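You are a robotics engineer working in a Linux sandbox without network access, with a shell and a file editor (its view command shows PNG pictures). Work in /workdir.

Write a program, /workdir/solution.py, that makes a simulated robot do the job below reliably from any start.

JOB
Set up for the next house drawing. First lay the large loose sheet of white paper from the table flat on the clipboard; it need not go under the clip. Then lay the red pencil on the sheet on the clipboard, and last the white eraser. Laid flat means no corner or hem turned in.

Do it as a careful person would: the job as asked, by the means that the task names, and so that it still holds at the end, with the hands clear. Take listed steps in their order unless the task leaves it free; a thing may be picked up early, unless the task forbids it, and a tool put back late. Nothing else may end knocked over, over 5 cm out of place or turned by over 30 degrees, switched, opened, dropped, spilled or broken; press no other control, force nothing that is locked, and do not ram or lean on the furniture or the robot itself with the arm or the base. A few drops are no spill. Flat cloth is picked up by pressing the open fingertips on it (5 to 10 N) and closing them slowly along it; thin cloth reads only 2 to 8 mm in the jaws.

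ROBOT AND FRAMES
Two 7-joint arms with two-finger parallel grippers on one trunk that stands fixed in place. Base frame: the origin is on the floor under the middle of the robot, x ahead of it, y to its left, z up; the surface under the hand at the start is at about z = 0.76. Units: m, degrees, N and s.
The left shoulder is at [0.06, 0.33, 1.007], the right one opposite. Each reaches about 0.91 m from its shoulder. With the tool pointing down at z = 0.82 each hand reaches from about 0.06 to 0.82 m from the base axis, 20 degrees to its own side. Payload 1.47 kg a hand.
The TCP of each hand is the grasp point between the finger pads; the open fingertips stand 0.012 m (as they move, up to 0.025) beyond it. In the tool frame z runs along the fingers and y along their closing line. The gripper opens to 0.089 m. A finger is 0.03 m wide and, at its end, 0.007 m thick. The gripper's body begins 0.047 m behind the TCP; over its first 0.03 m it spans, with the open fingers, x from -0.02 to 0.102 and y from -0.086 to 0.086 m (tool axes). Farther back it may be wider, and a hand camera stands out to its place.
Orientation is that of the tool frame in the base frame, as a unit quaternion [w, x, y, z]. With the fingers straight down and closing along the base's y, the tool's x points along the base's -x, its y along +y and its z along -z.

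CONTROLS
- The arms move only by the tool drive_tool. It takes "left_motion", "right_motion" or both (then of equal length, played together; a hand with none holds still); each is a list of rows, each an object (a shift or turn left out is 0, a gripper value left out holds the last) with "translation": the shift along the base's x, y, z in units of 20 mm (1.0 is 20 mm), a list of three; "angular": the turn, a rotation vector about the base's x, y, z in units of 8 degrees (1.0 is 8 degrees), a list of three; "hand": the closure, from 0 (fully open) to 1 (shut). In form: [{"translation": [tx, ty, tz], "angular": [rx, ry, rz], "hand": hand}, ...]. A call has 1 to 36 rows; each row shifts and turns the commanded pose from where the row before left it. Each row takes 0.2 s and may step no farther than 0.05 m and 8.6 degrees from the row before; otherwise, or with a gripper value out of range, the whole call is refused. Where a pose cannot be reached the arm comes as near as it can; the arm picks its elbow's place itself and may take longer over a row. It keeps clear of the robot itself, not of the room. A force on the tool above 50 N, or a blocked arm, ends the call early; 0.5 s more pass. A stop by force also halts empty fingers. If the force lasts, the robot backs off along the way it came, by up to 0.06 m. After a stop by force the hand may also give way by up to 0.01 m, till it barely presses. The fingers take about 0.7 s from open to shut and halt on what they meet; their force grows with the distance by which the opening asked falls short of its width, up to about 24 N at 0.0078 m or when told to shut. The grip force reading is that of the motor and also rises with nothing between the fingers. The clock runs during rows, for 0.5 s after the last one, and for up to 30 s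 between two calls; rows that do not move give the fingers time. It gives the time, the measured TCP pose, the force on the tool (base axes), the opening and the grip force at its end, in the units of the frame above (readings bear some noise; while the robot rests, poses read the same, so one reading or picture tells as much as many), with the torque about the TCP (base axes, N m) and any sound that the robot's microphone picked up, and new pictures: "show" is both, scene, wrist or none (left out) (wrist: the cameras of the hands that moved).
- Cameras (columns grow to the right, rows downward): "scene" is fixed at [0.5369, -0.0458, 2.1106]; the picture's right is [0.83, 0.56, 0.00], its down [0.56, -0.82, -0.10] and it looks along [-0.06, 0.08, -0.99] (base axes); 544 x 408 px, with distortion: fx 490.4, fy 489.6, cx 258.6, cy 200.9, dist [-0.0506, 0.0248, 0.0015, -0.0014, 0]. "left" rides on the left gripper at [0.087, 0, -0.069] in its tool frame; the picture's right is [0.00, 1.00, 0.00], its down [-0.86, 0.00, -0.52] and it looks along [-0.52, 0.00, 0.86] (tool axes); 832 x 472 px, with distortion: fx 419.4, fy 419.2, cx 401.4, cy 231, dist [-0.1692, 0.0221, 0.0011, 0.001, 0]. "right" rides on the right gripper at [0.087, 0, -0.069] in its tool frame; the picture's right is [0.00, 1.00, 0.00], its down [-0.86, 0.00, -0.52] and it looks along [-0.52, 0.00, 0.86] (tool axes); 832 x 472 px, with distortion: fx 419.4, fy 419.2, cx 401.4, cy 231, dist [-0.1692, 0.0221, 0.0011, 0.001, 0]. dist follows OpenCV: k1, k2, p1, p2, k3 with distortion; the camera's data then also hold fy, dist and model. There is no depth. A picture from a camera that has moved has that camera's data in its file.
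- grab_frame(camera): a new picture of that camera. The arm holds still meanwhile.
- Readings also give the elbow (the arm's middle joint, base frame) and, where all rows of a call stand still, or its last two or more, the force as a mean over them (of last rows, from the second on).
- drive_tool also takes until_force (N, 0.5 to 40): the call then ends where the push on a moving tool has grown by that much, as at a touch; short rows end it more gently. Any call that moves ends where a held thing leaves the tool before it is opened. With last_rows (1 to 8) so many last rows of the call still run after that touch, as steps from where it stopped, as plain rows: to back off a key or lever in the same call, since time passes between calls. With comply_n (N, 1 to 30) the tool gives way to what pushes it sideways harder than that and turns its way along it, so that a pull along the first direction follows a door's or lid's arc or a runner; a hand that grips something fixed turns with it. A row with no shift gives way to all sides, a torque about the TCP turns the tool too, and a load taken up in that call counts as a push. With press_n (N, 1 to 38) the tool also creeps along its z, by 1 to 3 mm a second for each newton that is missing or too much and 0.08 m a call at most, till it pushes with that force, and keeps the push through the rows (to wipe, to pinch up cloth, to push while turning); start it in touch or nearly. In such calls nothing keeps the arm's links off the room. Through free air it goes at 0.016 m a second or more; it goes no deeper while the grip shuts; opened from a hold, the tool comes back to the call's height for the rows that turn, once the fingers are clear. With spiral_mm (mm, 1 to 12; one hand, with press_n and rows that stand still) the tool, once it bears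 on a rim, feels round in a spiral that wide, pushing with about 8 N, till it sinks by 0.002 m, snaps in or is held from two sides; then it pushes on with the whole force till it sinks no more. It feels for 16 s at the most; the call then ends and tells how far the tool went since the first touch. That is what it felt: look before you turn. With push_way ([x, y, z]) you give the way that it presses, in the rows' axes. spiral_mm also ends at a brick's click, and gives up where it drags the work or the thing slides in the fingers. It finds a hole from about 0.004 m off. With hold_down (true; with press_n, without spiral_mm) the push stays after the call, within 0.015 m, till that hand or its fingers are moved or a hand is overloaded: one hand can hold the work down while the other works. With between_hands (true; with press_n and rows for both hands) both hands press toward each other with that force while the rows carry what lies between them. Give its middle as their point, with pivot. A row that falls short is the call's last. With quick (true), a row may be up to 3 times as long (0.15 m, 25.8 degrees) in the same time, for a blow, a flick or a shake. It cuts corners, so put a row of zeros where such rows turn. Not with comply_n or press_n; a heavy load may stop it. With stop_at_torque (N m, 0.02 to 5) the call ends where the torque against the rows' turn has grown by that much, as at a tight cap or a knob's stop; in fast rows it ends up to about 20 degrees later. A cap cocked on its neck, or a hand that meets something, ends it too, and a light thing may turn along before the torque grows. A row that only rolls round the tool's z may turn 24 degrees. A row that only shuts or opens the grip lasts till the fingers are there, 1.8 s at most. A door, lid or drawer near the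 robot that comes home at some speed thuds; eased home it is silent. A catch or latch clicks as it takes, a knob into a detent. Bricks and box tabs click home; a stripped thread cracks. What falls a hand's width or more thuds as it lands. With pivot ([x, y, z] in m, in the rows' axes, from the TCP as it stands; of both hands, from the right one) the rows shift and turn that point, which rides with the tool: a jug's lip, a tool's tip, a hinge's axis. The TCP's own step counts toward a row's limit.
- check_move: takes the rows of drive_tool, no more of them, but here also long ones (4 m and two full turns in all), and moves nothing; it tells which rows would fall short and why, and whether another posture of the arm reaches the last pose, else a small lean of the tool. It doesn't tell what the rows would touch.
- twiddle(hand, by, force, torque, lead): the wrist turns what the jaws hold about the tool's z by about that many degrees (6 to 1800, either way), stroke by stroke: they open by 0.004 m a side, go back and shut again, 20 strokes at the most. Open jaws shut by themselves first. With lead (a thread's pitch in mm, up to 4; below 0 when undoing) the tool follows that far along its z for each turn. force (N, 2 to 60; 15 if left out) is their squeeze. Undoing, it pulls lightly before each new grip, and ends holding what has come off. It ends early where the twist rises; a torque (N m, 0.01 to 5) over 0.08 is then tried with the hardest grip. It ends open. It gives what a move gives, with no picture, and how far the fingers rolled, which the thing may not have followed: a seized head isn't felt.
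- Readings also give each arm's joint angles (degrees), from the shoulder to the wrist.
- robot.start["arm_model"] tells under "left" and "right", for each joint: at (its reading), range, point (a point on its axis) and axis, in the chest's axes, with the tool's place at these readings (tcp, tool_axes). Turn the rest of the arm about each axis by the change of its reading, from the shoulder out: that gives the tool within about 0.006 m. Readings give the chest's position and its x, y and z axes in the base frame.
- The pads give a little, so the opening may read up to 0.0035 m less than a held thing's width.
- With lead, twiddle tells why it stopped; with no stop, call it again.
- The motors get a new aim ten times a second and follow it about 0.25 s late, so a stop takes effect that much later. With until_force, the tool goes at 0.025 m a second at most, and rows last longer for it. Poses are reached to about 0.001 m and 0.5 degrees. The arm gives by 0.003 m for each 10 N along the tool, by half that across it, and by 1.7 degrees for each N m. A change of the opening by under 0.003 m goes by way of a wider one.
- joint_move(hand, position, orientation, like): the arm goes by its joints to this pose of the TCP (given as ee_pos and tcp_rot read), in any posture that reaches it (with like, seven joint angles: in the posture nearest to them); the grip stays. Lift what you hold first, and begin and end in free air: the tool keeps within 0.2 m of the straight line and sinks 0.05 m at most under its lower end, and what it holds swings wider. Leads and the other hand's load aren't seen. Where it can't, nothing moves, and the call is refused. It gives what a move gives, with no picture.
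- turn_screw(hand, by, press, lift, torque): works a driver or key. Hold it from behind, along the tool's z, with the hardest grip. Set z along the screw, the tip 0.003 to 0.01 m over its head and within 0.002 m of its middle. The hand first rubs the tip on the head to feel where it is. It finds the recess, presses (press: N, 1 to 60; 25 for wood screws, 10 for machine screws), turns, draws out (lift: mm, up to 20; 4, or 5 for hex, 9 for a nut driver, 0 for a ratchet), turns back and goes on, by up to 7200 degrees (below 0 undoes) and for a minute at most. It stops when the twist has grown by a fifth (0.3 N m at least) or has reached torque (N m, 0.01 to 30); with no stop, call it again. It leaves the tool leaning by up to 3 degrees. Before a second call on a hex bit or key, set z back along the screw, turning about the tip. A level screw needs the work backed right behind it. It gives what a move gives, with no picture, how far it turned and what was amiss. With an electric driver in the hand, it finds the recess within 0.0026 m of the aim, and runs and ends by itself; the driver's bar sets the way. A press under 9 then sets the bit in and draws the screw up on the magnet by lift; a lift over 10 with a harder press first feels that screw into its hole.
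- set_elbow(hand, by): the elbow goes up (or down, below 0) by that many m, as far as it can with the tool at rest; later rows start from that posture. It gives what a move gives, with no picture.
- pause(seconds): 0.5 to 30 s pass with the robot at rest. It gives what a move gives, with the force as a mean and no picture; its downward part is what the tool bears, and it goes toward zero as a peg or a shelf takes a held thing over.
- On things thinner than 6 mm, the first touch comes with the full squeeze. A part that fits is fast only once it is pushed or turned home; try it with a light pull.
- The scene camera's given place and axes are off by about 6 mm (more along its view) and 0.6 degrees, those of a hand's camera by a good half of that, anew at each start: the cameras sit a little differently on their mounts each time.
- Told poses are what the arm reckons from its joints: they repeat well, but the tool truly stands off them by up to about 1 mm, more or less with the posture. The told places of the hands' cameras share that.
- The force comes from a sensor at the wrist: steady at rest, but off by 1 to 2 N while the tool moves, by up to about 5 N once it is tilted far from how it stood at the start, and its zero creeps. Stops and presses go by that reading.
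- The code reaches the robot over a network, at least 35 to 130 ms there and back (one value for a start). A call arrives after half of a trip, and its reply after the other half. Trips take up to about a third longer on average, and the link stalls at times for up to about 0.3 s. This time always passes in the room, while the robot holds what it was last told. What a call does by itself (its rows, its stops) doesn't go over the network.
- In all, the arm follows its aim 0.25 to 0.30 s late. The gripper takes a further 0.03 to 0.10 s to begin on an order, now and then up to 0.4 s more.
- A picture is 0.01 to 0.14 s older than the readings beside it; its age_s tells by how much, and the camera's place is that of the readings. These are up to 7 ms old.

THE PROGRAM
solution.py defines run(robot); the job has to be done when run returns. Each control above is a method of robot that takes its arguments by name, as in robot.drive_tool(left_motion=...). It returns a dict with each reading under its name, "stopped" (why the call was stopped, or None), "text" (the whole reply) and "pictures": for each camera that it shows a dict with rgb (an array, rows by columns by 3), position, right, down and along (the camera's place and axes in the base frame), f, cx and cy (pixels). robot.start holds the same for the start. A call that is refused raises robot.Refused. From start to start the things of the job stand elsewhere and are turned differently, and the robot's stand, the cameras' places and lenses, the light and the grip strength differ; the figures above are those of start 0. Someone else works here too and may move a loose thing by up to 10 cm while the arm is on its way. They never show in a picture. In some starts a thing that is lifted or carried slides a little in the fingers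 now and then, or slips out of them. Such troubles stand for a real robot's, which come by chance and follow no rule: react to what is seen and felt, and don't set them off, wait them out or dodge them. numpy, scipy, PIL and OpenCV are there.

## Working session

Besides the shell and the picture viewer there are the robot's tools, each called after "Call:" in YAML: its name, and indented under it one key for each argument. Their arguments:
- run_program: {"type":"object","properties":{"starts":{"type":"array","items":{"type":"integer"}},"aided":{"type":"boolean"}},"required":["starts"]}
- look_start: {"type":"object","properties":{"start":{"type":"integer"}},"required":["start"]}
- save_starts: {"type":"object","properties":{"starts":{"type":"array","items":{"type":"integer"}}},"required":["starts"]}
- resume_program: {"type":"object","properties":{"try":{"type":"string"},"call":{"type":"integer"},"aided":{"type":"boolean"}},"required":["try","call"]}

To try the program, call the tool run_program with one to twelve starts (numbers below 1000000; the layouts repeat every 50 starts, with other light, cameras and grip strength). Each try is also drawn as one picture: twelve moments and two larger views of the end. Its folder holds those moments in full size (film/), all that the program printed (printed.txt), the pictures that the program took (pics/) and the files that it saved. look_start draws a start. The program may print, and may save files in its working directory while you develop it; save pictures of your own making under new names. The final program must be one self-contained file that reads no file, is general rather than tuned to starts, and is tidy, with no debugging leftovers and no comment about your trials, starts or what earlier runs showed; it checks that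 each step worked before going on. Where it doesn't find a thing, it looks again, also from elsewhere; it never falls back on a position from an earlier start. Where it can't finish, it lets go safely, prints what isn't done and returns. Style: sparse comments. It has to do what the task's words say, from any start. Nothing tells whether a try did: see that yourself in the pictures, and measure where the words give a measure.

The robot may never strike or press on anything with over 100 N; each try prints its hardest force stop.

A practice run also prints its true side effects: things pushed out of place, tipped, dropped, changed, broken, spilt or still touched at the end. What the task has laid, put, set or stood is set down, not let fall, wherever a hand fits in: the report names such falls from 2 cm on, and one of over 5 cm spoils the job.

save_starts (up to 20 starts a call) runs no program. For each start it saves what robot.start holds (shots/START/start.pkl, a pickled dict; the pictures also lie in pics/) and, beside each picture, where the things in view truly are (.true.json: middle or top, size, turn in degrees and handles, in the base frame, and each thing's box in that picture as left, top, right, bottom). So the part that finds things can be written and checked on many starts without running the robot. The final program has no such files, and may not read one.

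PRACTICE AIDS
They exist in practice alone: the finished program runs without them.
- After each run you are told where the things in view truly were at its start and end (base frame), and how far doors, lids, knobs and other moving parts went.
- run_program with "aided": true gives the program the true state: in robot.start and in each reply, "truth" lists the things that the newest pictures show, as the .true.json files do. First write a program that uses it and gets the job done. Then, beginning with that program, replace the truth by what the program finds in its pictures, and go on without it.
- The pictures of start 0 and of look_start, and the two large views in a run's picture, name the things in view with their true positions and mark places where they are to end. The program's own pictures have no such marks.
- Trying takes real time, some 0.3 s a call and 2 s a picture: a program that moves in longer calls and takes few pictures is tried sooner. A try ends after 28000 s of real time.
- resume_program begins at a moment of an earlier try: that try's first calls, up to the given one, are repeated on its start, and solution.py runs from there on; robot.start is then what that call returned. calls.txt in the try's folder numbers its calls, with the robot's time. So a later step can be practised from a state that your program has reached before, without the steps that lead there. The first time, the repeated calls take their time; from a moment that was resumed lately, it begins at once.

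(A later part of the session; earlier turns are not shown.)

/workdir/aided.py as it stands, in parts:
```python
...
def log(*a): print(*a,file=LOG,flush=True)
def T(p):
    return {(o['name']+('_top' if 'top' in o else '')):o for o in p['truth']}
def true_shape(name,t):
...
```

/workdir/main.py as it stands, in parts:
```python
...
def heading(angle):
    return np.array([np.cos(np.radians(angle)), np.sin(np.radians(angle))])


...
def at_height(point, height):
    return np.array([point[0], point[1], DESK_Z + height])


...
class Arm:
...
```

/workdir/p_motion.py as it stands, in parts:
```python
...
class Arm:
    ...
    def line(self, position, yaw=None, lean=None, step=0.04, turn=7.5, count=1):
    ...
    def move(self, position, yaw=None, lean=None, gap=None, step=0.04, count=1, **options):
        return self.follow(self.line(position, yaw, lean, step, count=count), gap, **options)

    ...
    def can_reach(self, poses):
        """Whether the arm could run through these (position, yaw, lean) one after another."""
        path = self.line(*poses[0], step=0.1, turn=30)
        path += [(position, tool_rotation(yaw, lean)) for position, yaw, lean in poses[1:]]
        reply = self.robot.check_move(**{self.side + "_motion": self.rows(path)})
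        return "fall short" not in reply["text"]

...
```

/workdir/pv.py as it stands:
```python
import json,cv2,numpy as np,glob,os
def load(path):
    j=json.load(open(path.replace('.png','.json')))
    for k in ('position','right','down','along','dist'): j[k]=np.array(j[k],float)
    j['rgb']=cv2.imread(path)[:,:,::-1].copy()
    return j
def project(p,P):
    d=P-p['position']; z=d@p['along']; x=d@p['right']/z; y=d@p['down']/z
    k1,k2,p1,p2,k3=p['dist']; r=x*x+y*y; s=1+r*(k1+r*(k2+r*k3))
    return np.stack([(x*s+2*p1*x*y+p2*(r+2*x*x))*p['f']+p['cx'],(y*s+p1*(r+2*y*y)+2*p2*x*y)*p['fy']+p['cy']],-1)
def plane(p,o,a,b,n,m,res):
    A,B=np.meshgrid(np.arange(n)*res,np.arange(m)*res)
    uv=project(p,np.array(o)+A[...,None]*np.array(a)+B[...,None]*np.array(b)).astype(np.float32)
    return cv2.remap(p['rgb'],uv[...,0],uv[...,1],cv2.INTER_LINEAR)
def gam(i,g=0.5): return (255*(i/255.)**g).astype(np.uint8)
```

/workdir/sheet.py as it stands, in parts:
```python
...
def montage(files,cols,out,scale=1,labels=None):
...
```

```bash
cd /workdir && cat > lg.sh <<'E'
# usage: lg.sh run from to
sed -n "$2,$3p" runs/$1/log.txt | grep -v grab_frame | grep -v 'look/look' | sed 's/lay_sheet\///; s/carry_sheet\/take_sheet/take/; s/press_on_sheet/press/; s/STOP stopped in row/STOP/; s/the force on the tool changed.*/force/; s/scrap paper sheet/sheet/; s/lay_item\///; s/ hand)//' | cut -c1-${4:-135}
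E
sh lg.sh 013_start4 10 62; echo; sh lg.sh 013_start9 10 60
```

```text
11 11.0 take/press/reach r p[0.453, -0.3422, 0.9097] F[-0.2, 0.3, 0.4] g0.0888 ez1.28 j7 -66.7   
12 12.4 take/press/reach r p[0.4535, -0.3416, 0.7869] F[-0.5, 0.8, 0.0] g0.0888 ez1.27 j7 -65.9   
13 14.2 take/press/touch r p[0.454, -0.3414, 0.773] F[0.4, -0.1, 0.6] g0.0888 ez1.27 j7 -63.2 STOP 6 (right: force
14 15.2 take/press r p[0.4543, -0.3414, 0.7728] F[-1.4, -0.2, 6.0] g0.0892 ez1.27 j7 -63.0   
15 17.1 take r p[0.4529, -0.3861, 0.773] F[-0.4, 1.0, 3.3] g0.0888 ez1.27 j7 -69.0   
      >> sheet [0.48, -0.384, 0.76]  0.76 1.0
16 19.1 take r p[0.4541, -0.387, 0.7787] F[-0.1, 0.6, 5.7] g0.0732 ez1.27 j7 -69.8   
      >> sheet [0.478, -0.385, 0.766]  0.784 0.96
17 21.7 take l p[0.4545, -0.201, 0.9186] F[0.7, -0.5, 0.4] g0.0452 ez1.23 j7 -174.9   
18 23.6 take/reach l p[0.4543, -0.2206, 0.8056] F[0.2, -1.0, 0.4] g0.0452 ez1.14 j7 -166.1   
19 24.6 take/reach l p[0.4545, -0.2308, 0.8007] F[0.5, -0.7, 0.9] g0.0452 ez1.13 j7 -159.4   
20 26.3 take/reach l p[0.4549, -0.2486, 0.8008] F[0.8, -0.6, 0.7] g0.0452 ez1.12 j7 -155.4   
21 28.1 take r p[0.4531, -0.3869, 0.7729] F[-0.8, -0.3, 2.9] g0.0888 ez1.27 j7 -68.8   
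      >> sheet [0.48, -0.385, 0.762]  0.781 1.0
22 30.4 take l p[0.4548, -0.235, 0.7926] F[0.9, -2.4, 0.7] g0.0016 ez1.12 j7 -156.4   
23 32.0 take r p[0.4521, -0.4168, 0.9584] F[-0.7, 0.0, 0.0] g0.0888 ez1.27 j7 -78.3   
24 35.3 carry_sheet r p[0.3814, -0.4168, 1.0602] F[-0.3, -0.2, -0.3] g0.0888 ez1.19 j7 -153.4   
25 36.5 carry_sheet l p[0.4539, -0.2333, 0.8269] F[0.5, -0.9, 0.0] g0.0016 ez1.15 j7 -153.5   
      >> sheet [0.479, -0.372, 0.772]  0.823 0.96
26 41.0 carry_sheet l p[0.5075, 0.1393, 0.8274] F[0.5, -0.9, 0.2] g0.0016 ez1.10 j7 -160.6   
      >> sheet [0.534, 0.001, 0.774]  0.824 0.97
27 42.2 carry_sheet l p[0.5071, 0.1394, 0.7944] F[0.6, -0.5, 0.6] g0.0016 ez1.08 j7 -160.0   
28 43.6 carry_sheet l p[0.507, 0.1329, 0.8028] F[0.7, -0.7, 0.4] g0.02 ez1.09 j7 -158.7   
      >> sheet [0.534, 0.002, 0.768]  0.8 1.0
29 45.1 carry_sheet l p[0.5068, 0.1624, 0.807] F[0.3, -0.9, 0.3] g0.02 ez1.09 j7 -161.2   
      >> sheet [0.534, 0.004, 0.764]  0.768 1.0
30 46.5 carry_sheet/rise l p[0.507, 0.1632, 0.9199] F[1.2, -0.9, 0.9] g0.02 ez1.12 j7 -154.8   
34 50.9 slide_sheet/press/reach l p[0.5348, 0.0049, 0.9094] F[0.0, 0.5, 0.7] g0.0888 ez1.21 j7 -121.2   
35 52.5 slide_sheet/press/reach l p[0.5347, 0.004, 0.7861] F[0.5, 0.3, 0.6] g0.0888 ez1.17 j7 -115.6   
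36 54.2 slide_sheet/press/touch l p[0.5348, 0.0025, 0.7763] F[0.0, 0.4, 1.2] g0.0888 ez1.16 j7 -115.1 STOP 5 (left: force
37 55.3 slide_sheet/press l p[0.535, 0.003, 0.7762] F[-0.9, 0.8, 3.9] g0.0888 ez1.16 j7 -115.1   
38 56.5 slide_sheet l p[0.5344, -0.0112, 0.7763] F[-0.2, 0.7, 3.8] g0.0888 ez1.16 j7 -114.3   
      >> sheet [0.535, -0.009, 0.767]  0.788 0.98
39 58.3 slide_sheet/rise l p[0.5335, -0.0119, 0.9082] F[-0.3, 0.5, 0.3] g0.0888 ez1.21 j7 -119.9   
      >> sheet [0.535, 0.006, 0.763]  0.768 1.0
43 62.6 slide_sheet/press/reach l p[0.5344, 0.0056, 0.9102] F[-0.1, 0.2, 0.5] g0.0888 ez1.21 j7 -121.3   
44 64.2 slide_sheet/press/reach l p[0.5355, 0.0051, 0.787] F[0.1, 0.1, 0.5] g0.0888 ez1.17 j7 -116.7   
45 65.8 slide_sheet/press/touch l p[0.5355, 0.006, 0.7763] F[0.1, 0.7, 0.7] g0.0888 ez1.17 j7 -116.3 STOP 5 (left: force
46 66.9 slide_sheet/press l p[0.536, 0.0056, 0.7761] F[-0.3, 1.1, 3.5] g0.0888 ez1.17 j7 -116.2   
47 68.1 slide_sheet l p[0.5348, -0.012, 0.776] F[0.1, 1.0, 4.0] g0.0888 ez1.16 j7 -114.9   
      >> sheet [0.534, -0.011, 0.768]  0.79 0.98
48 69.8 slide_sheet/rise l p[0.5345, -0.0116, 0.9076] F[0.0, 0.3, 0.4] g0.0888 ez1.21 j7 -120.5   
      >> sheet [0.533, 0.008, 0.763]  0.768 1.0

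11 11.2 turn_sheet/slide_sheet/press/reach r p[0.4276, -0.2371, 0.9109] F[-0.1, 0.1, 0.2] g0.0888 ez1.18 j7 -123.9   
12 12.6 turn_sheet/slide_sheet/press/reach r p[0.4285, -0.2374, 0.7866] F[0.0, 0.0, -0.2] g0.0888 ez1.16 j7 -117.5   
13 14.3 turn_sheet/slide_sheet/press/touch r p[0.4288, -0.237, 0.7732] F[0.0, 0.0, 0.5] g0.0888 ez1.16 j7 -116.6 STOP 6 (right: force
14 15.3 turn_sheet/slide_sheet/press r p[0.4289, -0.2368, 0.7731] F[-1.2, -1.0, 5.1] g0.0891 ez1.16 j7 -116.6   
15 16.9 turn_sheet/slide_sheet r p[0.4395, -0.276, 0.7732] F[-0.2, 1.4, 4.7] g0.0891 ez1.16 j7 -122.8   
      >> sheet [0.439, -0.276, 0.761]  0.766 1.0
      >> clipboard [0.47, 0.043, 0.764] 20.0  
16 20.0 turn_sheet/slide_sheet r p[0.4391, -0.2774, 0.7734] F[0.4, 0.1, 3.2] g0.0888 ez1.20 j7 -54.2   
17 21.6 turn_sheet/slide_sheet/rise r p[0.4379, -0.2777, 0.9089] F[0.2, 0.1, 0.0] g0.0888 ez1.22 j7 -62.1   
21 27.1 take/press/reach r p[0.4528, -0.3198, 0.9103] F[0.4, -0.3, 0.1] g0.0888 ez1.21 j7 -65.8   
22 28.5 take/press/reach r p[0.4524, -0.3189, 0.7875] F[0.0, 0.1, 0.2] g0.0888 ez1.19 j7 -59.8   
23 30.2 take/press/touch r p[0.4522, -0.3192, 0.7736] F[0.3, 0.2, 0.8] g0.0888 ez1.19 j7 -58.8 STOP 6 (right: force
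24 31.2 take/press r p[0.4523, -0.3191, 0.7735] F[-0.6, -0.2, 5.0] g0.0888 ez1.19 j7 -58.8   
25 33.2 take r p[0.4529, -0.3192, 0.779] F[-0.1, 0.5, 6.0] g0.0729 ez1.19 j7 -59.4   
26 34.2 take l p[0.4336, 0.0187, 1.0749] F[-0.2, -0.1, 0.0] g0.0785 ez1.10 j7 175.6  SHORT 
27 35.0 take/reach l p[0.4322, 0.0165, 1.0706] F[0.0, -0.1, 0.0] g0.0785 ez1.09 j7 175.5  SHORT 
28 35.7 take/reach l p[0.4314, 0.0143, 1.067] F[-0.2, -0.1, 0.1] g0.0785 ez1.09 j7 175.7  SHORT 
29 37.5 take r p[0.4526, -0.3194, 0.7732] F[0.0, -0.3, 1.2] g0.0888 ez1.19 j7 -58.9   
30 39.1 take r p[0.4604, -0.3486, 0.9592] F[0.3, -0.3, 0.1] g0.0888 ez1.21 j7 -71.9   
35 45.9 take/press/reach r p[0.4555, -0.3199, 0.91] F[0.3, 0.1, -0.1] g0.0888 ez1.21 j7 -67.7   
36 47.3 take/press/reach r p[0.4546, -0.3184, 0.7869] F[0.1, 0.1, -0.1] g0.0888 ez1.20 j7 -61.0   
37 49.0 take/press/touch r p[0.4549, -0.3187, 0.7736] F[0.2, -0.1, 0.8] g0.0888 ez1.20 j7 -59.9 STOP 5 (right: force
38 50.0 take/press r p[0.4551, -0.3187, 0.7735] F[-0.9, -0.5, 4.8] g0.0891 ez1.20 j7 -59.9   
39 52.9 take r p[0.4551, -0.318, 0.7791] F[-0.1, 0.1, 4.9] g0.0719 ez1.20 j7 -60.6   
      >> sheet [0.443, -0.276, 0.764]  0.785 0.97
40 53.7 take l p[0.4471, 0.0271, 1.0905] F[0.4, -0.1, 0.0] g0.0842 ez1.10 j7 175.4  SHORT 
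41 54.7 take/reach l p[0.4434, 0.0188, 1.073] F[0.1, -0.1, 0.1] g0.0842 ez1.10 j7 175.2  SHORT 
42 55.5 take/reach l p[0.4426, 0.0169, 1.0691] F[0.4, 0.2, -0.2] g0.0842 ez1.10 j7 175.3  SHORT 
43 57.3 take r p[0.4548, -0.3189, 0.7735] F[-0.1, -0.3, 0.8] g0.0888 ez1.20 j7 -60.2   
      >> sheet [0.442, -0.276, 0.76]  0.761 1.0
44 58.9 take r p[0.463, -0.347, 0.9591] F[0.1, -0.1, -0.3] g0.0888 ez1.22 j7 -73.1   
49 65.6 take/press/reach r p[0.4552, -0.32, 0.9107] F[0.5, 0.0, 0.4] g0.0888 ez1.22 j7 -69.1   
50 67.0 take/press/reach r p[0.4552, -0.3193, 0.7868] F[-0.1, 0.1, -0.1] g0.0888 ez1.21 j7 -62.8   
51 68.7 take/press/touch r p[0.4554, -0.319, 0.7732] F[0.3, -0.2, 0.9] g0.0888 ez1.21 j7 -61.6 STOP 6 (right: force
52 69.7 take/press r p[0.4554, -0.3192, 0.7731] F[0.1, 0.3, 4.7] g0.0888 ez1.21 j7 -61.6   
53 72.7 take r p[0.4562, -0.3194, 0.7791] F[-0.8, -0.4, 5.6] g0.0729 ez1.21 j7 -62.0   
      >> sheet [0.443, -0.277, 0.764]  0.786 0.97
54 74.0 take l p[0.4467, 0.0305, 1.0921] F[0.1, 0.0, -0.1] g0.0842 ez1.12 j7 175.2  SHORT 
55 75.0 take/reach l p[0.4436, 0.0206, 1.0754] F[0.3, -0.2, -0.1] g0.0842 ez1.10 j7 175.4  SHORT 
```

```bash
cd /workdir && sed -n 1,10p runs/013_start9/log.txt | cut -c1-140; sed -n 18,23p runs/013_start9/log.txt | cut -c1-140; echo; sh lg.sh 013_start24 10 80 170 | sed -n '1,12p;32,60p'; python3 - <<'E'
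import json,glob
for f in sorted(glob.glob('/workdir/runs/013_start24/truth_*.json'))[:8]:
    t=json.load(open(f))['truth']
    print(f[-8:],[(o['centre'][:2],o['yaw'],o['size'][0]) for o in t if o['name']=='colour pencil'])
E
```

```text
1 3.2 survey/look/look r p[0.4604, -0.3197, 1.147] F[-0.2, 0.6, 0.5] g0.0888 ez1.23 j7 -143.5   
2 survey/look/look/picture grab_frame {'camera': 'right'}
3 4.5 survey/look/look l p[0.361, 0.2809, 1.1274] F[-0.1, 0.1, -0.1] g0.0888 ez1.28 j7 167.4   
4 survey/look/look/picture grab_frame {'camera': 'left'}
5 6.7 survey/look/look l p[0.4334, 0.0547, 1.1444] F[-0.1, -0.2, -0.3] g0.0888 ez1.16 j7 175.3  SHORT 
6 survey/look/look/picture grab_frame {'camera': 'left'}
7 7.9 lay_sheet/locate/look/look r p[0.4097, -0.24, 1.1072] F[0.2, -0.2, 0.2] g0.0888 ez1.23 j7 -131.4   
8 lay_sheet/locate/look/look/picture grab_frame {'camera': 'right'}
9 8.9 lay_sheet/locate/look/look l p[0.4413, 0.0517, 1.1086] F[0.0, -0.5, -0.3] g0.0888 ez1.13 j7 171.3   
10 lay_sheet/locate/look/look/picture grab_frame {'camera': 'left'}
16 20.0 lay_sheet/turn_sheet/slide_sheet r p[0.4391, -0.2774, 0.7734] F[0.4, 0.1, 3.2] g0.0888 ez1.20 j7 -54.2   
17 21.6 lay_sheet/turn_sheet/slide_sheet/rise r p[0.4379, -0.2777, 0.9089] F[0.2, 0.1, 0.0] g0.0888 ez1.22 j7 -62.1   
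18 24.2 lay_sheet/locate/look/look r p[0.4204, -0.2778, 1.107] F[0.1, -0.2, 0.5] g0.0888 ez1.21 j7 -130.4   
19 lay_sheet/locate/look/look/picture grab_frame {'camera': 'right'}
20 lay_sheet/locate/look/look/picture grab_frame {'camera': 'left'}
21 27.1 lay_sheet/carry_sheet/take_sheet/press_on_sheet/reach r p[0.4528, -0.3198, 0.9103] F[0.4, -0.3, 0.1] g0.0888 ez1.21 j7 -65.8   

11 11.5 turn_sheet/slide_sheet/press/reach r p[0.4279, -0.3355, 0.9103] F[-0.1, 0.3, -0.2] g0.0888 ez1.29 j7 -58.0   
12 12.9 turn_sheet/slide_sheet/press/reach r p[0.426, -0.3361, 0.7864] F[0.0, 0.2, -0.2] g0.0888 ez1.30 j7 -80.7   
13 14.6 turn_sheet/slide_sheet/press/touch r p[0.4265, -0.3366, 0.7734] F[0.0, -0.1, 0.4] g0.0888 ez1.29 j7 -87.5 STOP 6 (right: force
14 15.6 turn_sheet/slide_sheet/press r p[0.427, -0.3368, 0.7734] F[-2.3, -0.1, 7.3] g0.0893 ez1.29 j7 -88.0   
15 17.3 turn_sheet/slide_sheet r p[0.4367, -0.3852, 0.7734] F[0.2, 1.7, 3.4] g0.0893 ez1.29 j7 -98.6   
      >> sheet [0.437, -0.383, 0.761]  0.769 1.0
      >> clipboard [0.453, -0.082, 0.764] -163.0  
16 21.5 turn_sheet/slide_sheet r p[0.4359, -0.3855, 0.7735] F[0.0, -0.3, 2.4] g0.0888 ez1.29 j7 -176.4   
      >> sheet [0.433, -0.385, 0.76]  0.764 1.0
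17 23.1 turn_sheet/slide_sheet/rise r p[0.4362, -0.3861, 0.9087] F[0.1, 0.0, -0.3] g0.0888 ez1.27 j7 -162.9   
21 27.5 take/press/reach r p[0.4405, -0.4294, 0.9097] F[0.0, 0.6, 0.1] g0.0888 ez1.28 j7 -91.0   
22 28.9 take/press/reach r p[0.4409, -0.4296, 0.787] F[-0.3, 1.0, 0.3] g0.0888 ez1.28 j7 -89.4   
      >> sheet [0.434, -0.091, 0.768]  0.788 1.0
38 59.2 carry_sheet l p[0.3928, 0.037, 0.8061] F[-0.1, 0.5, 1.1] g0.0199 ez1.19 j7 -152.6   
      >> sheet [0.434, -0.09, 0.764]  0.772 1.0
39 60.6 carry_sheet/rise l p[0.3934, 0.0381, 0.9202] F[0.0, 0.7, 0.2] g0.0199 ez1.24 j7 -135.9   
46 pick/choose_grasp/can_reach left hand would fall short: row 5 (row 5: the arm would meet the robot's body; short by 0.094 m and 0.0 degrees; no clear posture reaches t
47 pick/choose_grasp/can_reach left hand would fall short: row 5 (row 5: the arm would meet the robot's body; short by 0.1 m and 0.0 degrees; no clear posture reaches the
48 pick/choose_grasp/can_reach left hand would fall short: row 5 (row 5: the arm would meet the robot's body; short by 0.094 m and 0.0 degrees; no clear posture reaches t
49 pick/choose_grasp/can_reach left hand would fall short: row 5 (row 5: the arm would meet the robot's body; short by 0.099 m and 0.0 degrees; no clear posture reaches t
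50 pick/choose_grasp/can_reach left hand would fall short: row 5 (row 5: the arm would meet the robot's body; short by 0.096 m and 0.0 degrees; another posture of the arm
002.json []
004.json []
006.json []
008.json [([0.647, -0.5], -2.0, 0.175)]
010.json [([0.647, -0.5], -2.0, 0.175)]
019.json [([0.637, -0.535], 1.0, 0.145), ([0.684, -0.463], -40.0, 0.175)]
020.json [([0.637, -0.535], 1.0, 0.145), ([0.684, -0.463], -40.0, 0.175)]
041.json [([0.637, -0.535], 1.0, 0.145), ([0.684, -0.463], -40.0, 0.175)]
```

```bash
cd /workdir && python3 - <<'E'
import pickle,numpy as np
for n in range(30):
    s=pickle.load(open(f'shots/{n}/start.pkl','rb'))
    print(n,np.round(s['left_ee_pos'],2),np.round(s['left_joint angles']).astype(int),np.round(s['right_ee_pos'],2),np.round(s['right_joint angles']).astype(int))
for side in('left','right'):
    print([j['range'] for j in s['arm_model'][side]['joints']] if 'joints' in s['arm_model'][side] else s['arm_model'][side].keys())
E
sed -n 46,56p runs/013_start24/log.txt | cut -c40-260; python3 - <<'E'
import pickle
s=pickle.load(open('/workdir/shots/0/start.pkl','rb'))
print(s['arm_model']['left'])
E
```

```text
0 [0.47 0.26 1.02] [  92  -41  -63  120  -36   83 -140] [ 0.44 -0.13  1.05] [  54  -10  -24  112   -4   76 -149]
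1 [0.43 0.18 1.05] [  62  -19  -33  120  -11   77 -148] [ 0.45 -0.12  1.05] [  42   -8  -12  112   -2   76 -150]
2 [0.43 0.18 1.01] [  39  -16  -15  125   -4   70 -154] [ 0.44 -0.16  1.04] [  83  -22  -50  118  -17   77 -141]
3 [0.41 0.2  1.06] [  38  -21  -15  121   -6   79 -156] [ 0.34 -0.19  1.1 ] [  60  -34  -23  122  -13   90 -139]
4 [0.43 0.16 1.03] [  40  -13  -14  121   -3   72 -153] [ 0.44 -0.23  1.09] [  97  -42  -56  112  -33   94 -133]
5 [0.43 0.18 1.06] [  39  -17  -14  119   -4   78 -154] [ 0.44 -0.15  1.03] [  83  -20  -50  120  -16   74 -141]
6 [0.39 0.25 1.08] [  35  -28  -16  123   -7   83 -158] [ 0.44 -0.15  0.99] [  83  -18  -52  123  -16   69 -142]
7 [0.45 0.1  1.04] [  28   -5    2  110    0   75 -150] [ 0.48 -0.31  1.02] [  71  -24  -58  119  -21   75 -159]
8 [0.38 0.26 1.07] [  66  -39  -37  126  -23   87 -144] [ 0.37 -0.13  1.1 ] [  59  -22  -21  116   -8   85 -139]
9 [0.39 0.33 1.08] [-51 -39  35 125  21  89 158] [ 0.38 -0.09  1.09] [  43  -14   -5  111   -1   83 -142]
10 [0.42 0.33 1.04] [-62 -39  46 126  27  84 154] [ 0.38 -0.1   1.07] [  48  -17  -11  117   -3   80 -141]
11 [0.48 0.24 1.01] [  45  -10  -31  119   -6   70 -163] [ 0.37 -0.12  1.1 ] [  58  -21  -19  114   -7   86 -140]
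12 [0.49 0.39 1.03] [  87  -50  -66  112  -45   92 -152] [ 0.46 -0.03  1.01] [  49    5  -13  104    1   71 -144]
13 [0.41 0.34 1.07] [-98 -68  48 119  48 111 127] [ 0.46 -0.01  1.09] [  28    8   12   87   -2   85 -140]
14 [0.44 0.27 1.  ] [  76  -34  -55  127  -28   76 -147] [ 0.37 -0.12  1.08] [  61  -22  -22  118   -8   82 -139]
15 [0.43 0.18 1.06] [  39  -17  -14  118   -4   78 -154] [ 0.42 -0.19  1.02] [  81  -30  -49  126  -23   76 -139]
16 [0.45 0.12 1.03] [  27   -7    2  114    0   73 -151] [ 0.41 -0.22  1.08] [  78  -35  -44  119  -24   88 -139]
17 [0.41 0.34 1.08] [-97 -67  49 117  48 111 129] [ 0.39 -0.06  1.09] [  36  -11    3  109    1   82 -141]
18 [0.43 0.18 1.04] [  39  -16  -15  121   -4   74 -154] [ 0.44 -0.14  1.  ] [  67  -12  -37  122   -8   68 -147]
19 [0.39 0.26 1.1 ] [  58  -34  -32  120  -17   90 -149] [ 0.43 -0.17  1.03] [  82  -24  -50  121  -19   76 -140]
20 [0.36 0.14 1.09] [  61  -26  -23  119  -10   85 -139] [ 0.45 -0.12  1.06] [  43   -8  -14  110   -2   78 -150]
21 [0.49 0.41 1.05] [-75 -16  58 111  14  78 159] [ 0.39 -0.07  1.05] [  39  -12    0  116    0   76 -141]
22 [0.35 0.18 1.1 ] [  62  -33  -24  122  -13   88 -138] [ 0.38 -0.09  1.06] [  45  -16   -7  117   -2   78 -142]
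23 [0.39 0.25 1.1 ] [  44  -29  -22  119  -10   88 -155] [ 0.46 -0.06  1.1 ] [  29    2    5   93    0   86 -146]
24 [0.36 0.15 1.1 ] [  61  -27  -23  119  -10   86 -139] [ 0.43 -0.18  1.07] [  83  -27  -48  116  -20   83 -139]
25 [0.4  0.24 1.1 ] [  36  -25  -15  118   -6   87 -158] [ 0.44 -0.14  1.06] [  83  -17  -50  113  -13   78 -142]
26 [0.38 0.27 1.07] [  34  -32  -17  128   -9   82 -159] [ 0.44 -0.14  1.04] [  83  -18  -50  115  -14   77 -142]
27 [0.36 0.16 1.1 ] [  61  -29  -23  119  -11   88 -139] [ 0.37 -0.14  1.09] [  60  -24  -21  119   -9   84 -139]
28 [0.4  0.23 1.04] [  37  -25  -17  128   -7   76 -157] [ 0.44 -0.14  1.03] [  55  -11  -26  117   -5   73 -149]
29 [0.45 0.21 1.05] [  69  -20  -44  116  -14   78 -151] [ 0.42 -0.19  1.03] [  81  -28  -49  123  -22   78 -139]
dict_keys(['at', 'range', 'point', 'axis', 'slides', 'tcp', 'tool_axes'])
dict_keys(['at', 'range', 'point', 'axis', 'slides', 'tcp', 'tool_axes'])
8, 0.037, 0.8061] F[-0.1, 0.5, 1.1] g0.0199 ez1.19 j7 -152.6   
9, 0.764]  0.772 1.0
0.3934, 0.0381, 0.9202] F[0.0, 0.7, 0.2] g0.0199 ez1.24 j7 -135.9   
0.4129, -0.0015, 1.108] F[0.3, 0.0, -0.2] g0.0888 ez1.26 j7 -154.6   
rab_frame {'camera': 'left'}
0.4364, -0.0003, 1.1082] F[0.0, -0.4, 0.1] g0.0888 ez1.25 j7 -157.3   
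rab_frame {'camera': 'left'}
l p[0.2692, 0.2809, 1.101] F[-0.2, -0.7, -0.6] g0.0888 ez1.23 j7 -131.6   
re grab_frame {'camera': 'left'}
 left hand would fall short: row 5 (row 5: the arm would meet the robot's body; short by 0.094 m and 0.0 degrees; no clear posture reaches the last pose from here; it does with the tool turned by [-12.
 left hand would fall short: row 5 (row 5: the arm would meet the robot's body; short by 0.1 m and 0.0 degrees; no clear posture reaches the last pose from here; it does with the tool turned by [-12.0,
{'at': [92.03, -40.81, -63.38, 119.48, -36.01, 83.11, -139.54], 'range': [[-175.0, 175.0], [-116.0, 118.0], [-175.0, 175.0], [-3.0, 181.0], [-175.0, 175.0], [-95.0, 178.0], [-175.0, 175.0]], 'point': [[0.06, 0.33, 0.0], [0.06, 0.33, 0.0], [0.0668, 0.5214, 0.2218], [0.1131, 0.5019, 0.2371], [0.4071, 0.3113, 0.2591], [0.4071, 0.3113, 0.2591], [0.4651, 0.2618, 0.1623]], 'axis': [[0.0, 0.0, -1.0], [0.9994, -0.0354, 0.0], [-0.0231, -0.6531, -0.7569], [0.4718, 0.6603, -0.5843], [-0.7559, 0.644, 0.1175], [0.6485, 0.7612, -0.0004], [-0.0017, 0.002, 1.0]], 'slides': [False, False, False, False, False, False, False], 'tcp': [0.4654, 0.2615, 0.0125], 'tool_axes': [[-1.0, -0.0006, -0.0017], [-0.0006, 1.0, -0.002], [0.0017, -0.002, -1.0]]}
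```

```bash
cd /workdir && cat > solution.py <<'E'
import sys; sys.path.insert(0,'/workdir')
import numpy as np, main as M
def run(robot):
    a=M.Arm(robot,'left')
    a.move([0.34,0.28,1.0],0)
    S=np.array([0.06,0.33])
    for ang in (20,-20,-60):
        for r in (0.11,0.14,0.17,0.20,0.23):
            p=S+r*M.heading(ang); out=[]
            for yaw in (0,100):
                ok=None
                for lean in (0,5,10,15,20,25,30):
                    L=np.append(lean*M.heading(ang+90),0)
                    if a.can_reach([(M.at_height(p+0.11*np.tan(np.radians(lean))*M.heading(ang),0.14),yaw,L),(M.at_height(p,M.TIP_NARROW),yaw,L)]): ok=lean;break
                out.append(ok)
            print(ang,r,p.round(2),out)
E
python3 - <<'E'
import json,numpy as np,sys
sys.path.insert(0,'/workdir')
import aided as A
r=[]
for n in range(30):
    t={}
    for c in('scene','left','right'):
        j=json.load(open(f'/workdir/shots/{n}/pics/000_{c}.true.json'))
        j=j if isinstance(j,list) else j.get('things',j)
        t.update(A.T({'truth':j}))
    for k in('pencil','eraser'):
        s=A.true_shape(k,t)
        if s: r.append((round(float(np.linalg.norm(s.centre-[0.06,0.33])),3),n,k,s.centre.tolist(),s.angle))
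print(*sorted(r)[:9],sep='\n'); print(sorted(r)[-3:])
E
```

```text
(0.153, 24, 'pencil', [0.206, 0.375], 100.0)
(0.164, 21, 'eraser', [0.222, 0.305], 124.0)
(0.175, 28, 'eraser', [0.235, 0.33], -116.0)
(0.179, 12, 'eraser', [0.239, 0.319], 85.0)
(0.18, 22, 'eraser', [0.23, 0.27], 176.0)
(0.185, 10, 'pencil', [0.211, 0.223], 80.0)
(0.198, 5, 'pencil', [0.257, 0.313], 51.0)
(0.207, 17, 'pencil', [0.266, 0.346], 130.0)
(0.211, 15, 'eraser', [0.216, 0.188], 161.0)
[(0.482, 12, 'pencil', [0.514, 0.491], 134.0), (0.515, 2, 'eraser', [0.353, -0.093], -83.0), (0.523, 1, 'pencil', [0.56, 0.176], 176.0)]
```

Call:
run_program:
  starts: [24]
  aided: true

```text
start 24: the program ran to its end; ended at 5 s after 80 calls; force stops 0; side effects: none; picture: runs/014_start24/film.png
truly, at the start (base frame, m): scrap paper sheet middle [0.426, -0.336, 0.76], its own corners [[0.315, -0.48, 0.76], [0.525, -0.489, 0.76], [0.538, -0.192, 0.76], [0.328, -0.184, 0.76]], 100% lying open; clipboard top [0.417, -0.072, 0.763], turned -167.0 degrees; two B pencil middle [0.206, 0.375, 0.764], turned 100.0 degrees; eraser middle [0.289, 0.227, 0.766], turned -59.0 degrees; clipboard middle [0.441, -0.07, 0.764], turned -167.0 degrees; wire clip middle [0.553, -0.046, 0.765], turned to -0.8 degrees (shut -1.0, open 75.0); pencil pot middle [0.554, 0.207, 0.81], turned -90.0 degrees; lamp head middle [0.55, 0.514, 1.061], turned to 0.0 degrees (shut -25.0, open 20.0); long ruler middle [0.685, -0.09, 0.761], turned 88.0 degrees; art brush middle [0.747, -0.12, 0.765], turned -87.0 degrees
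truly, at the end (base frame, m): scrap paper sheet middle [0.426, -0.336, 0.76], its own corners [[0.315, -0.48, 0.76], [0.525, -0.489, 0.76], [0.538, -0.192, 0.76], [0.328, -0.184, 0.76]], 100% lying open; clipboard top [0.417, -0.072, 0.763], turned -167.0 degrees; two B pencil middle [0.206, 0.375, 0.764], turned 100.0 degrees; eraser middle [0.289, 0.227, 0.766], turned -59.0 degrees; pencil pot middle [0.554, 0.207, 0.81], turned -90.0 degrees; lamp head middle [0.55, 0.514, 1.061], turned to 0.0 degrees (shut -25.0, open 20.0); clipboard middle [0.441, -0.07, 0.764], turned -167.0 degrees; lamp switch middle [0.518, 0.507, 0.793], turned to 10.0 degrees (shut -10.0, open 10.0); wire clip middle [0.553, -0.046, 0.765], turned to -0.8 degrees (shut -1.0, open 75.0); drawing lamp middle [0.55, 0.535, 0.922], turned -90.0 degrees; long ruler middle [0.685, -0.09, 0.761], turned 88.0 degrees; broad set square middle [0.72, 0.269, 0.761], turned -82.0 degrees; art brush middle [0.747, -0.12, 0.765], turned -87.0 degrees
truly, parts that move: wire clip turns from -1 (shut) to 75 (open) degrees: -0.8 at the start, -0.8 to -0.8 on the way, -0.8 at the end; lamp head turns from -25 (shut) to 20 (open) degrees: 0 at the start, 0 to 0 on the way, 0 at the end; lamp switch turns from -10 (shut) to 10 (open) degrees: 10 at the start, 10 to 10 on the way, 10 at the end
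20 0.11 [0.16 0.37] [30, None]
20 0.14 [0.19 0.38] [15, 15]
20 0.17 [0.22 0.39] [0, 0]
20 0.2 [0.25 0.4 ] [0, 0]
20 0.23 [0.28 0.41] [0, 0]
-20 0.11 [0.16 0.29] [30, None]
-20 0.14 [0.19 0.28] [15, 10]
-20 0.17 [0.22 0.27] [5, 0]
-20 0.2 [0.25 0.26] [0, 0]
-20 0.23 [0.28 0.25] [0, 0]
-60 0.11 [0.12 0.23] [None, 15]
-60 0.14 [0.13 0.21] [10, 10]
-60 0.17 [0.15 0.18] [0, 0]
-60 0.2 [0.16 0.16] [0, 0]
-60 0.23 [0.18 0.13] [0, 0]
```

```bash
cd /workdir && python3 - <<'E'
import glob,cv2,numpy as np
from pv import *; from sheet import montage
ims=[];lab=[]
for r in ['012_start0','012_start3','012_start6','012_start7','013_start9','013_start24','013_start25','013_start12']:
    f=sorted(glob.glob(f'runs/{r}/pics/*_right.png'))[1]
    p=load(f)
    im=plane(p,[0.82,0.0,0.76],[0,-1,0],[-1,0,0],480,380,0.0016)
    ims.append(gam(im,0.7)[:,:,::-1].copy()); lab.append(r)
montage(ims,4,'v/a.png',1,lab)
E
```

```text
(no output)
```

View /workdir/v/a.png

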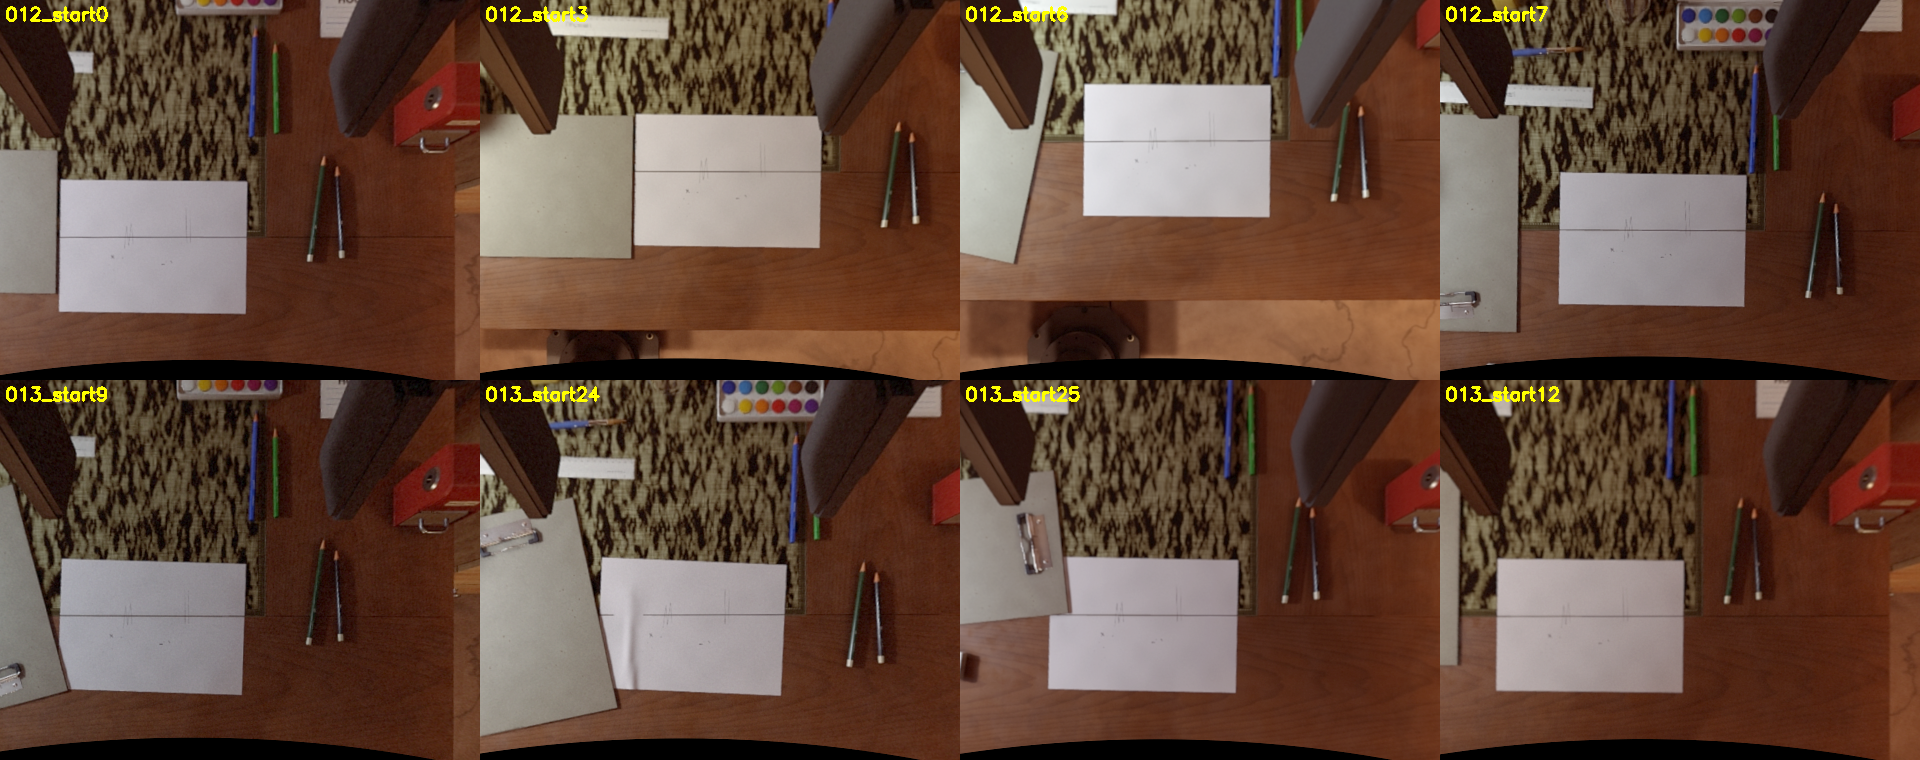

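```bash
cd /workdir && cat > ds.py <<'E'
import glob,json,os,numpy as np
from pv import load
import aided as A
def items(pattern='runs/01[0-9]_*'):
    for r in sorted(glob.glob(pattern)):
        ts=sorted(glob.glob(r+'/truth_*.json'))
        ps=[f for f in sorted(glob.glob(r+'/pics/*.png')) if not os.path.basename(f).startswith('000') and 'scene' not in f]
        if len(ps)!=len(ts): continue
        for f,t in zip(ps,ts):
            yield f,A.T(json.load(open(t)))
def all_items():
    return list(items('runs/0[1-9][0-9]_*'))+list(items('runs/[1-9][0-9][0-9]_*'))
E
python3 - <<'E'
import sys; sys.path.insert(0,'/workdir')
from ds import *; from pv import *; from sheet import montage
import random
D=all_items(); print(len(D))
random.seed(1)
ims=[]
def crop(f,o,h,z):
    p=load(f); c=o['centre']
    return gam(plane(p,[c[0]+h,c[1]+h,z],[0,-1,0],[-1,0,0],150,150,2*h/150),0.7)[:,:,::-1].copy()
E1=[(f,t) for f,t in D if 'eraser' in t and t['eraser']['centre'][2]>0.768]
E0=[(f,t) for f,t in D if 'eraser' in t and t['eraser']['centre'][2]<0.768]
P=[(f,t) for f,t in D if 'two B pencil' in t]
print(len(E1),len(E0),len(P))
for f,t in E1[:12]: ims.append(crop(f,t['eraser'],0.05,0.775))
while len(ims)<12: ims.append(np.zeros((150,150,3),np.uint8))
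for f,t in random.sample(E0,24): ims.append(crop(f,t['eraser'],0.05,0.772))
for f,t in random.sample(P,36): ims.append(crop(f,t['two B pencil'],0.075,0.765))
montage(ims,12,'/workdir/v/a.png')
E
```

```text
229
7 222 229
```

View /workdir/v/a.png

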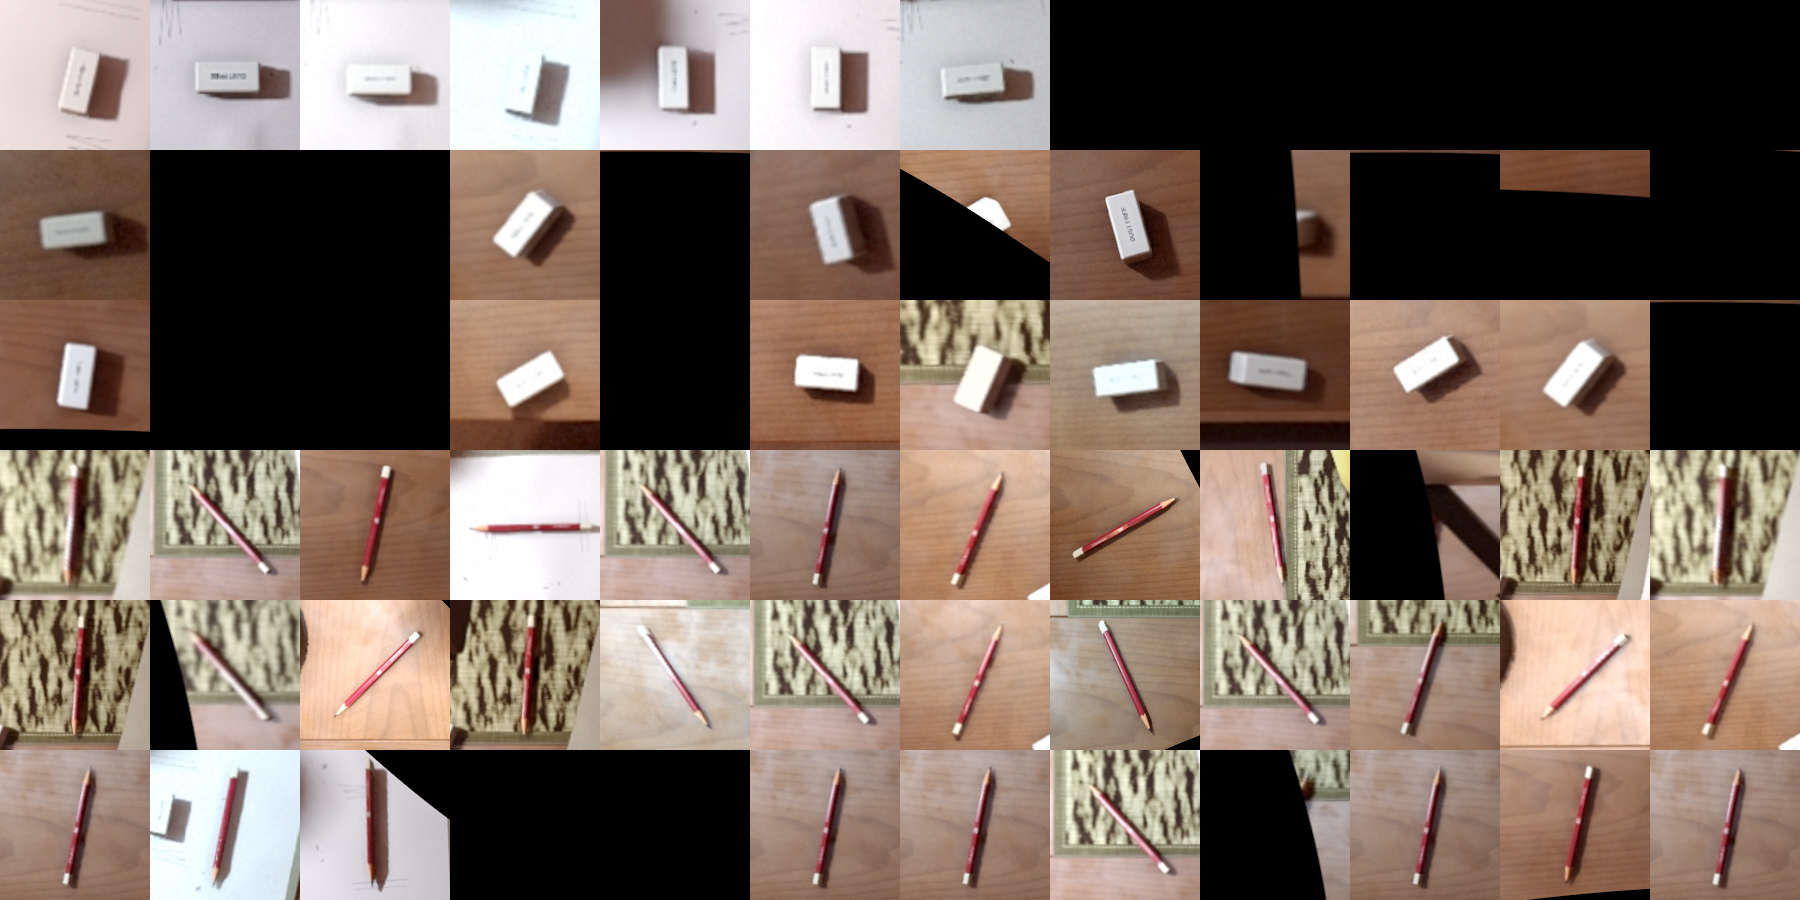

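```bash
cd /workdir && python3 - <<'E'
import sys; sys.path.insert(0,'/workdir')
from ds import *; from pv import *; from sheet import montage
import random
D=all_items()
out=[]
X,Y=np.meshgrid(np.arange(-1.4,1.4,0.004),np.arange(-0.2,0.8,0.004))
for side in('left','right'):
    acc=[]
    for f,t in D:
        if side in f:
            p=load(f); q=dict(p,position=np.zeros(3),right=np.eye(3)[0],down=np.eye(3)[1],along=np.eye(3)[2])
            uv=project(q,np.stack([X,Y,X*0+1],-1)).astype(np.float32)
            acc.append(cv2.remap(p['rgb'],uv[...,0],uv[...,1],1))
    m=gam(np.mean(acc,0),0.7)[:,:,::-1].copy()
    for x in np.arange(-1.4,1.4,0.2):
        c=int((x+1.4)/0.004); cv2.line(m,(c,0),(c,249),(0,160,0),1); cv2.putText(m,'%.1f'%x,(c+1,10),0,0.35,(0,255,255))
    for y in np.arange(0,0.8,0.2):
        c=int((y+.2)/0.004); cv2.line(m,(0,c),(699,c),(0,160,0),1); cv2.putText(m,'%.1f'%y,(1,c),0,0.35,(0,255,255))
    out.append(m)
top=np.hstack(out)
ims=[]
for r in ['012_start0','012_start3','012_start6','013_start9','013_start12','013_start24','013_start25']:
    fs=sorted(glob.glob(f'runs/{r}/pics/*_left.png'))
    ims.append([gam(plane(load(f),[0.85,0.75,0.76],[0,-1,0],[-1,0,0],200,160,0.0045),0.7)[:,:,::-1] for f in (fs[1],fs[2],f'runs/{r}/pics/000_scene.png')])
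bot=np.hstack([np.vstack(i) for i in ims])
cv2.imwrite('v/a.png',np.vstack([top,bot]))
print(json.load(open('runs/012_start0/pics/000_scene.json')))
E
```

```text
{'position': [0.5369, -0.0458, 2.1106], 'right': [0.8261, 0.5636, 0.0], 'down': [0.5607, -0.8219, -0.1003], 'along': [-0.0565, 0.0829, -0.995], 'f': 490.4, 'cx': 258.6, 'cy': 200.9, 'fy': 489.6, 'dist': [-0.0506, 0.0248, 0.0015, -0.0014, 0], 'model': 'radial', 'age_s': 0.084}
```

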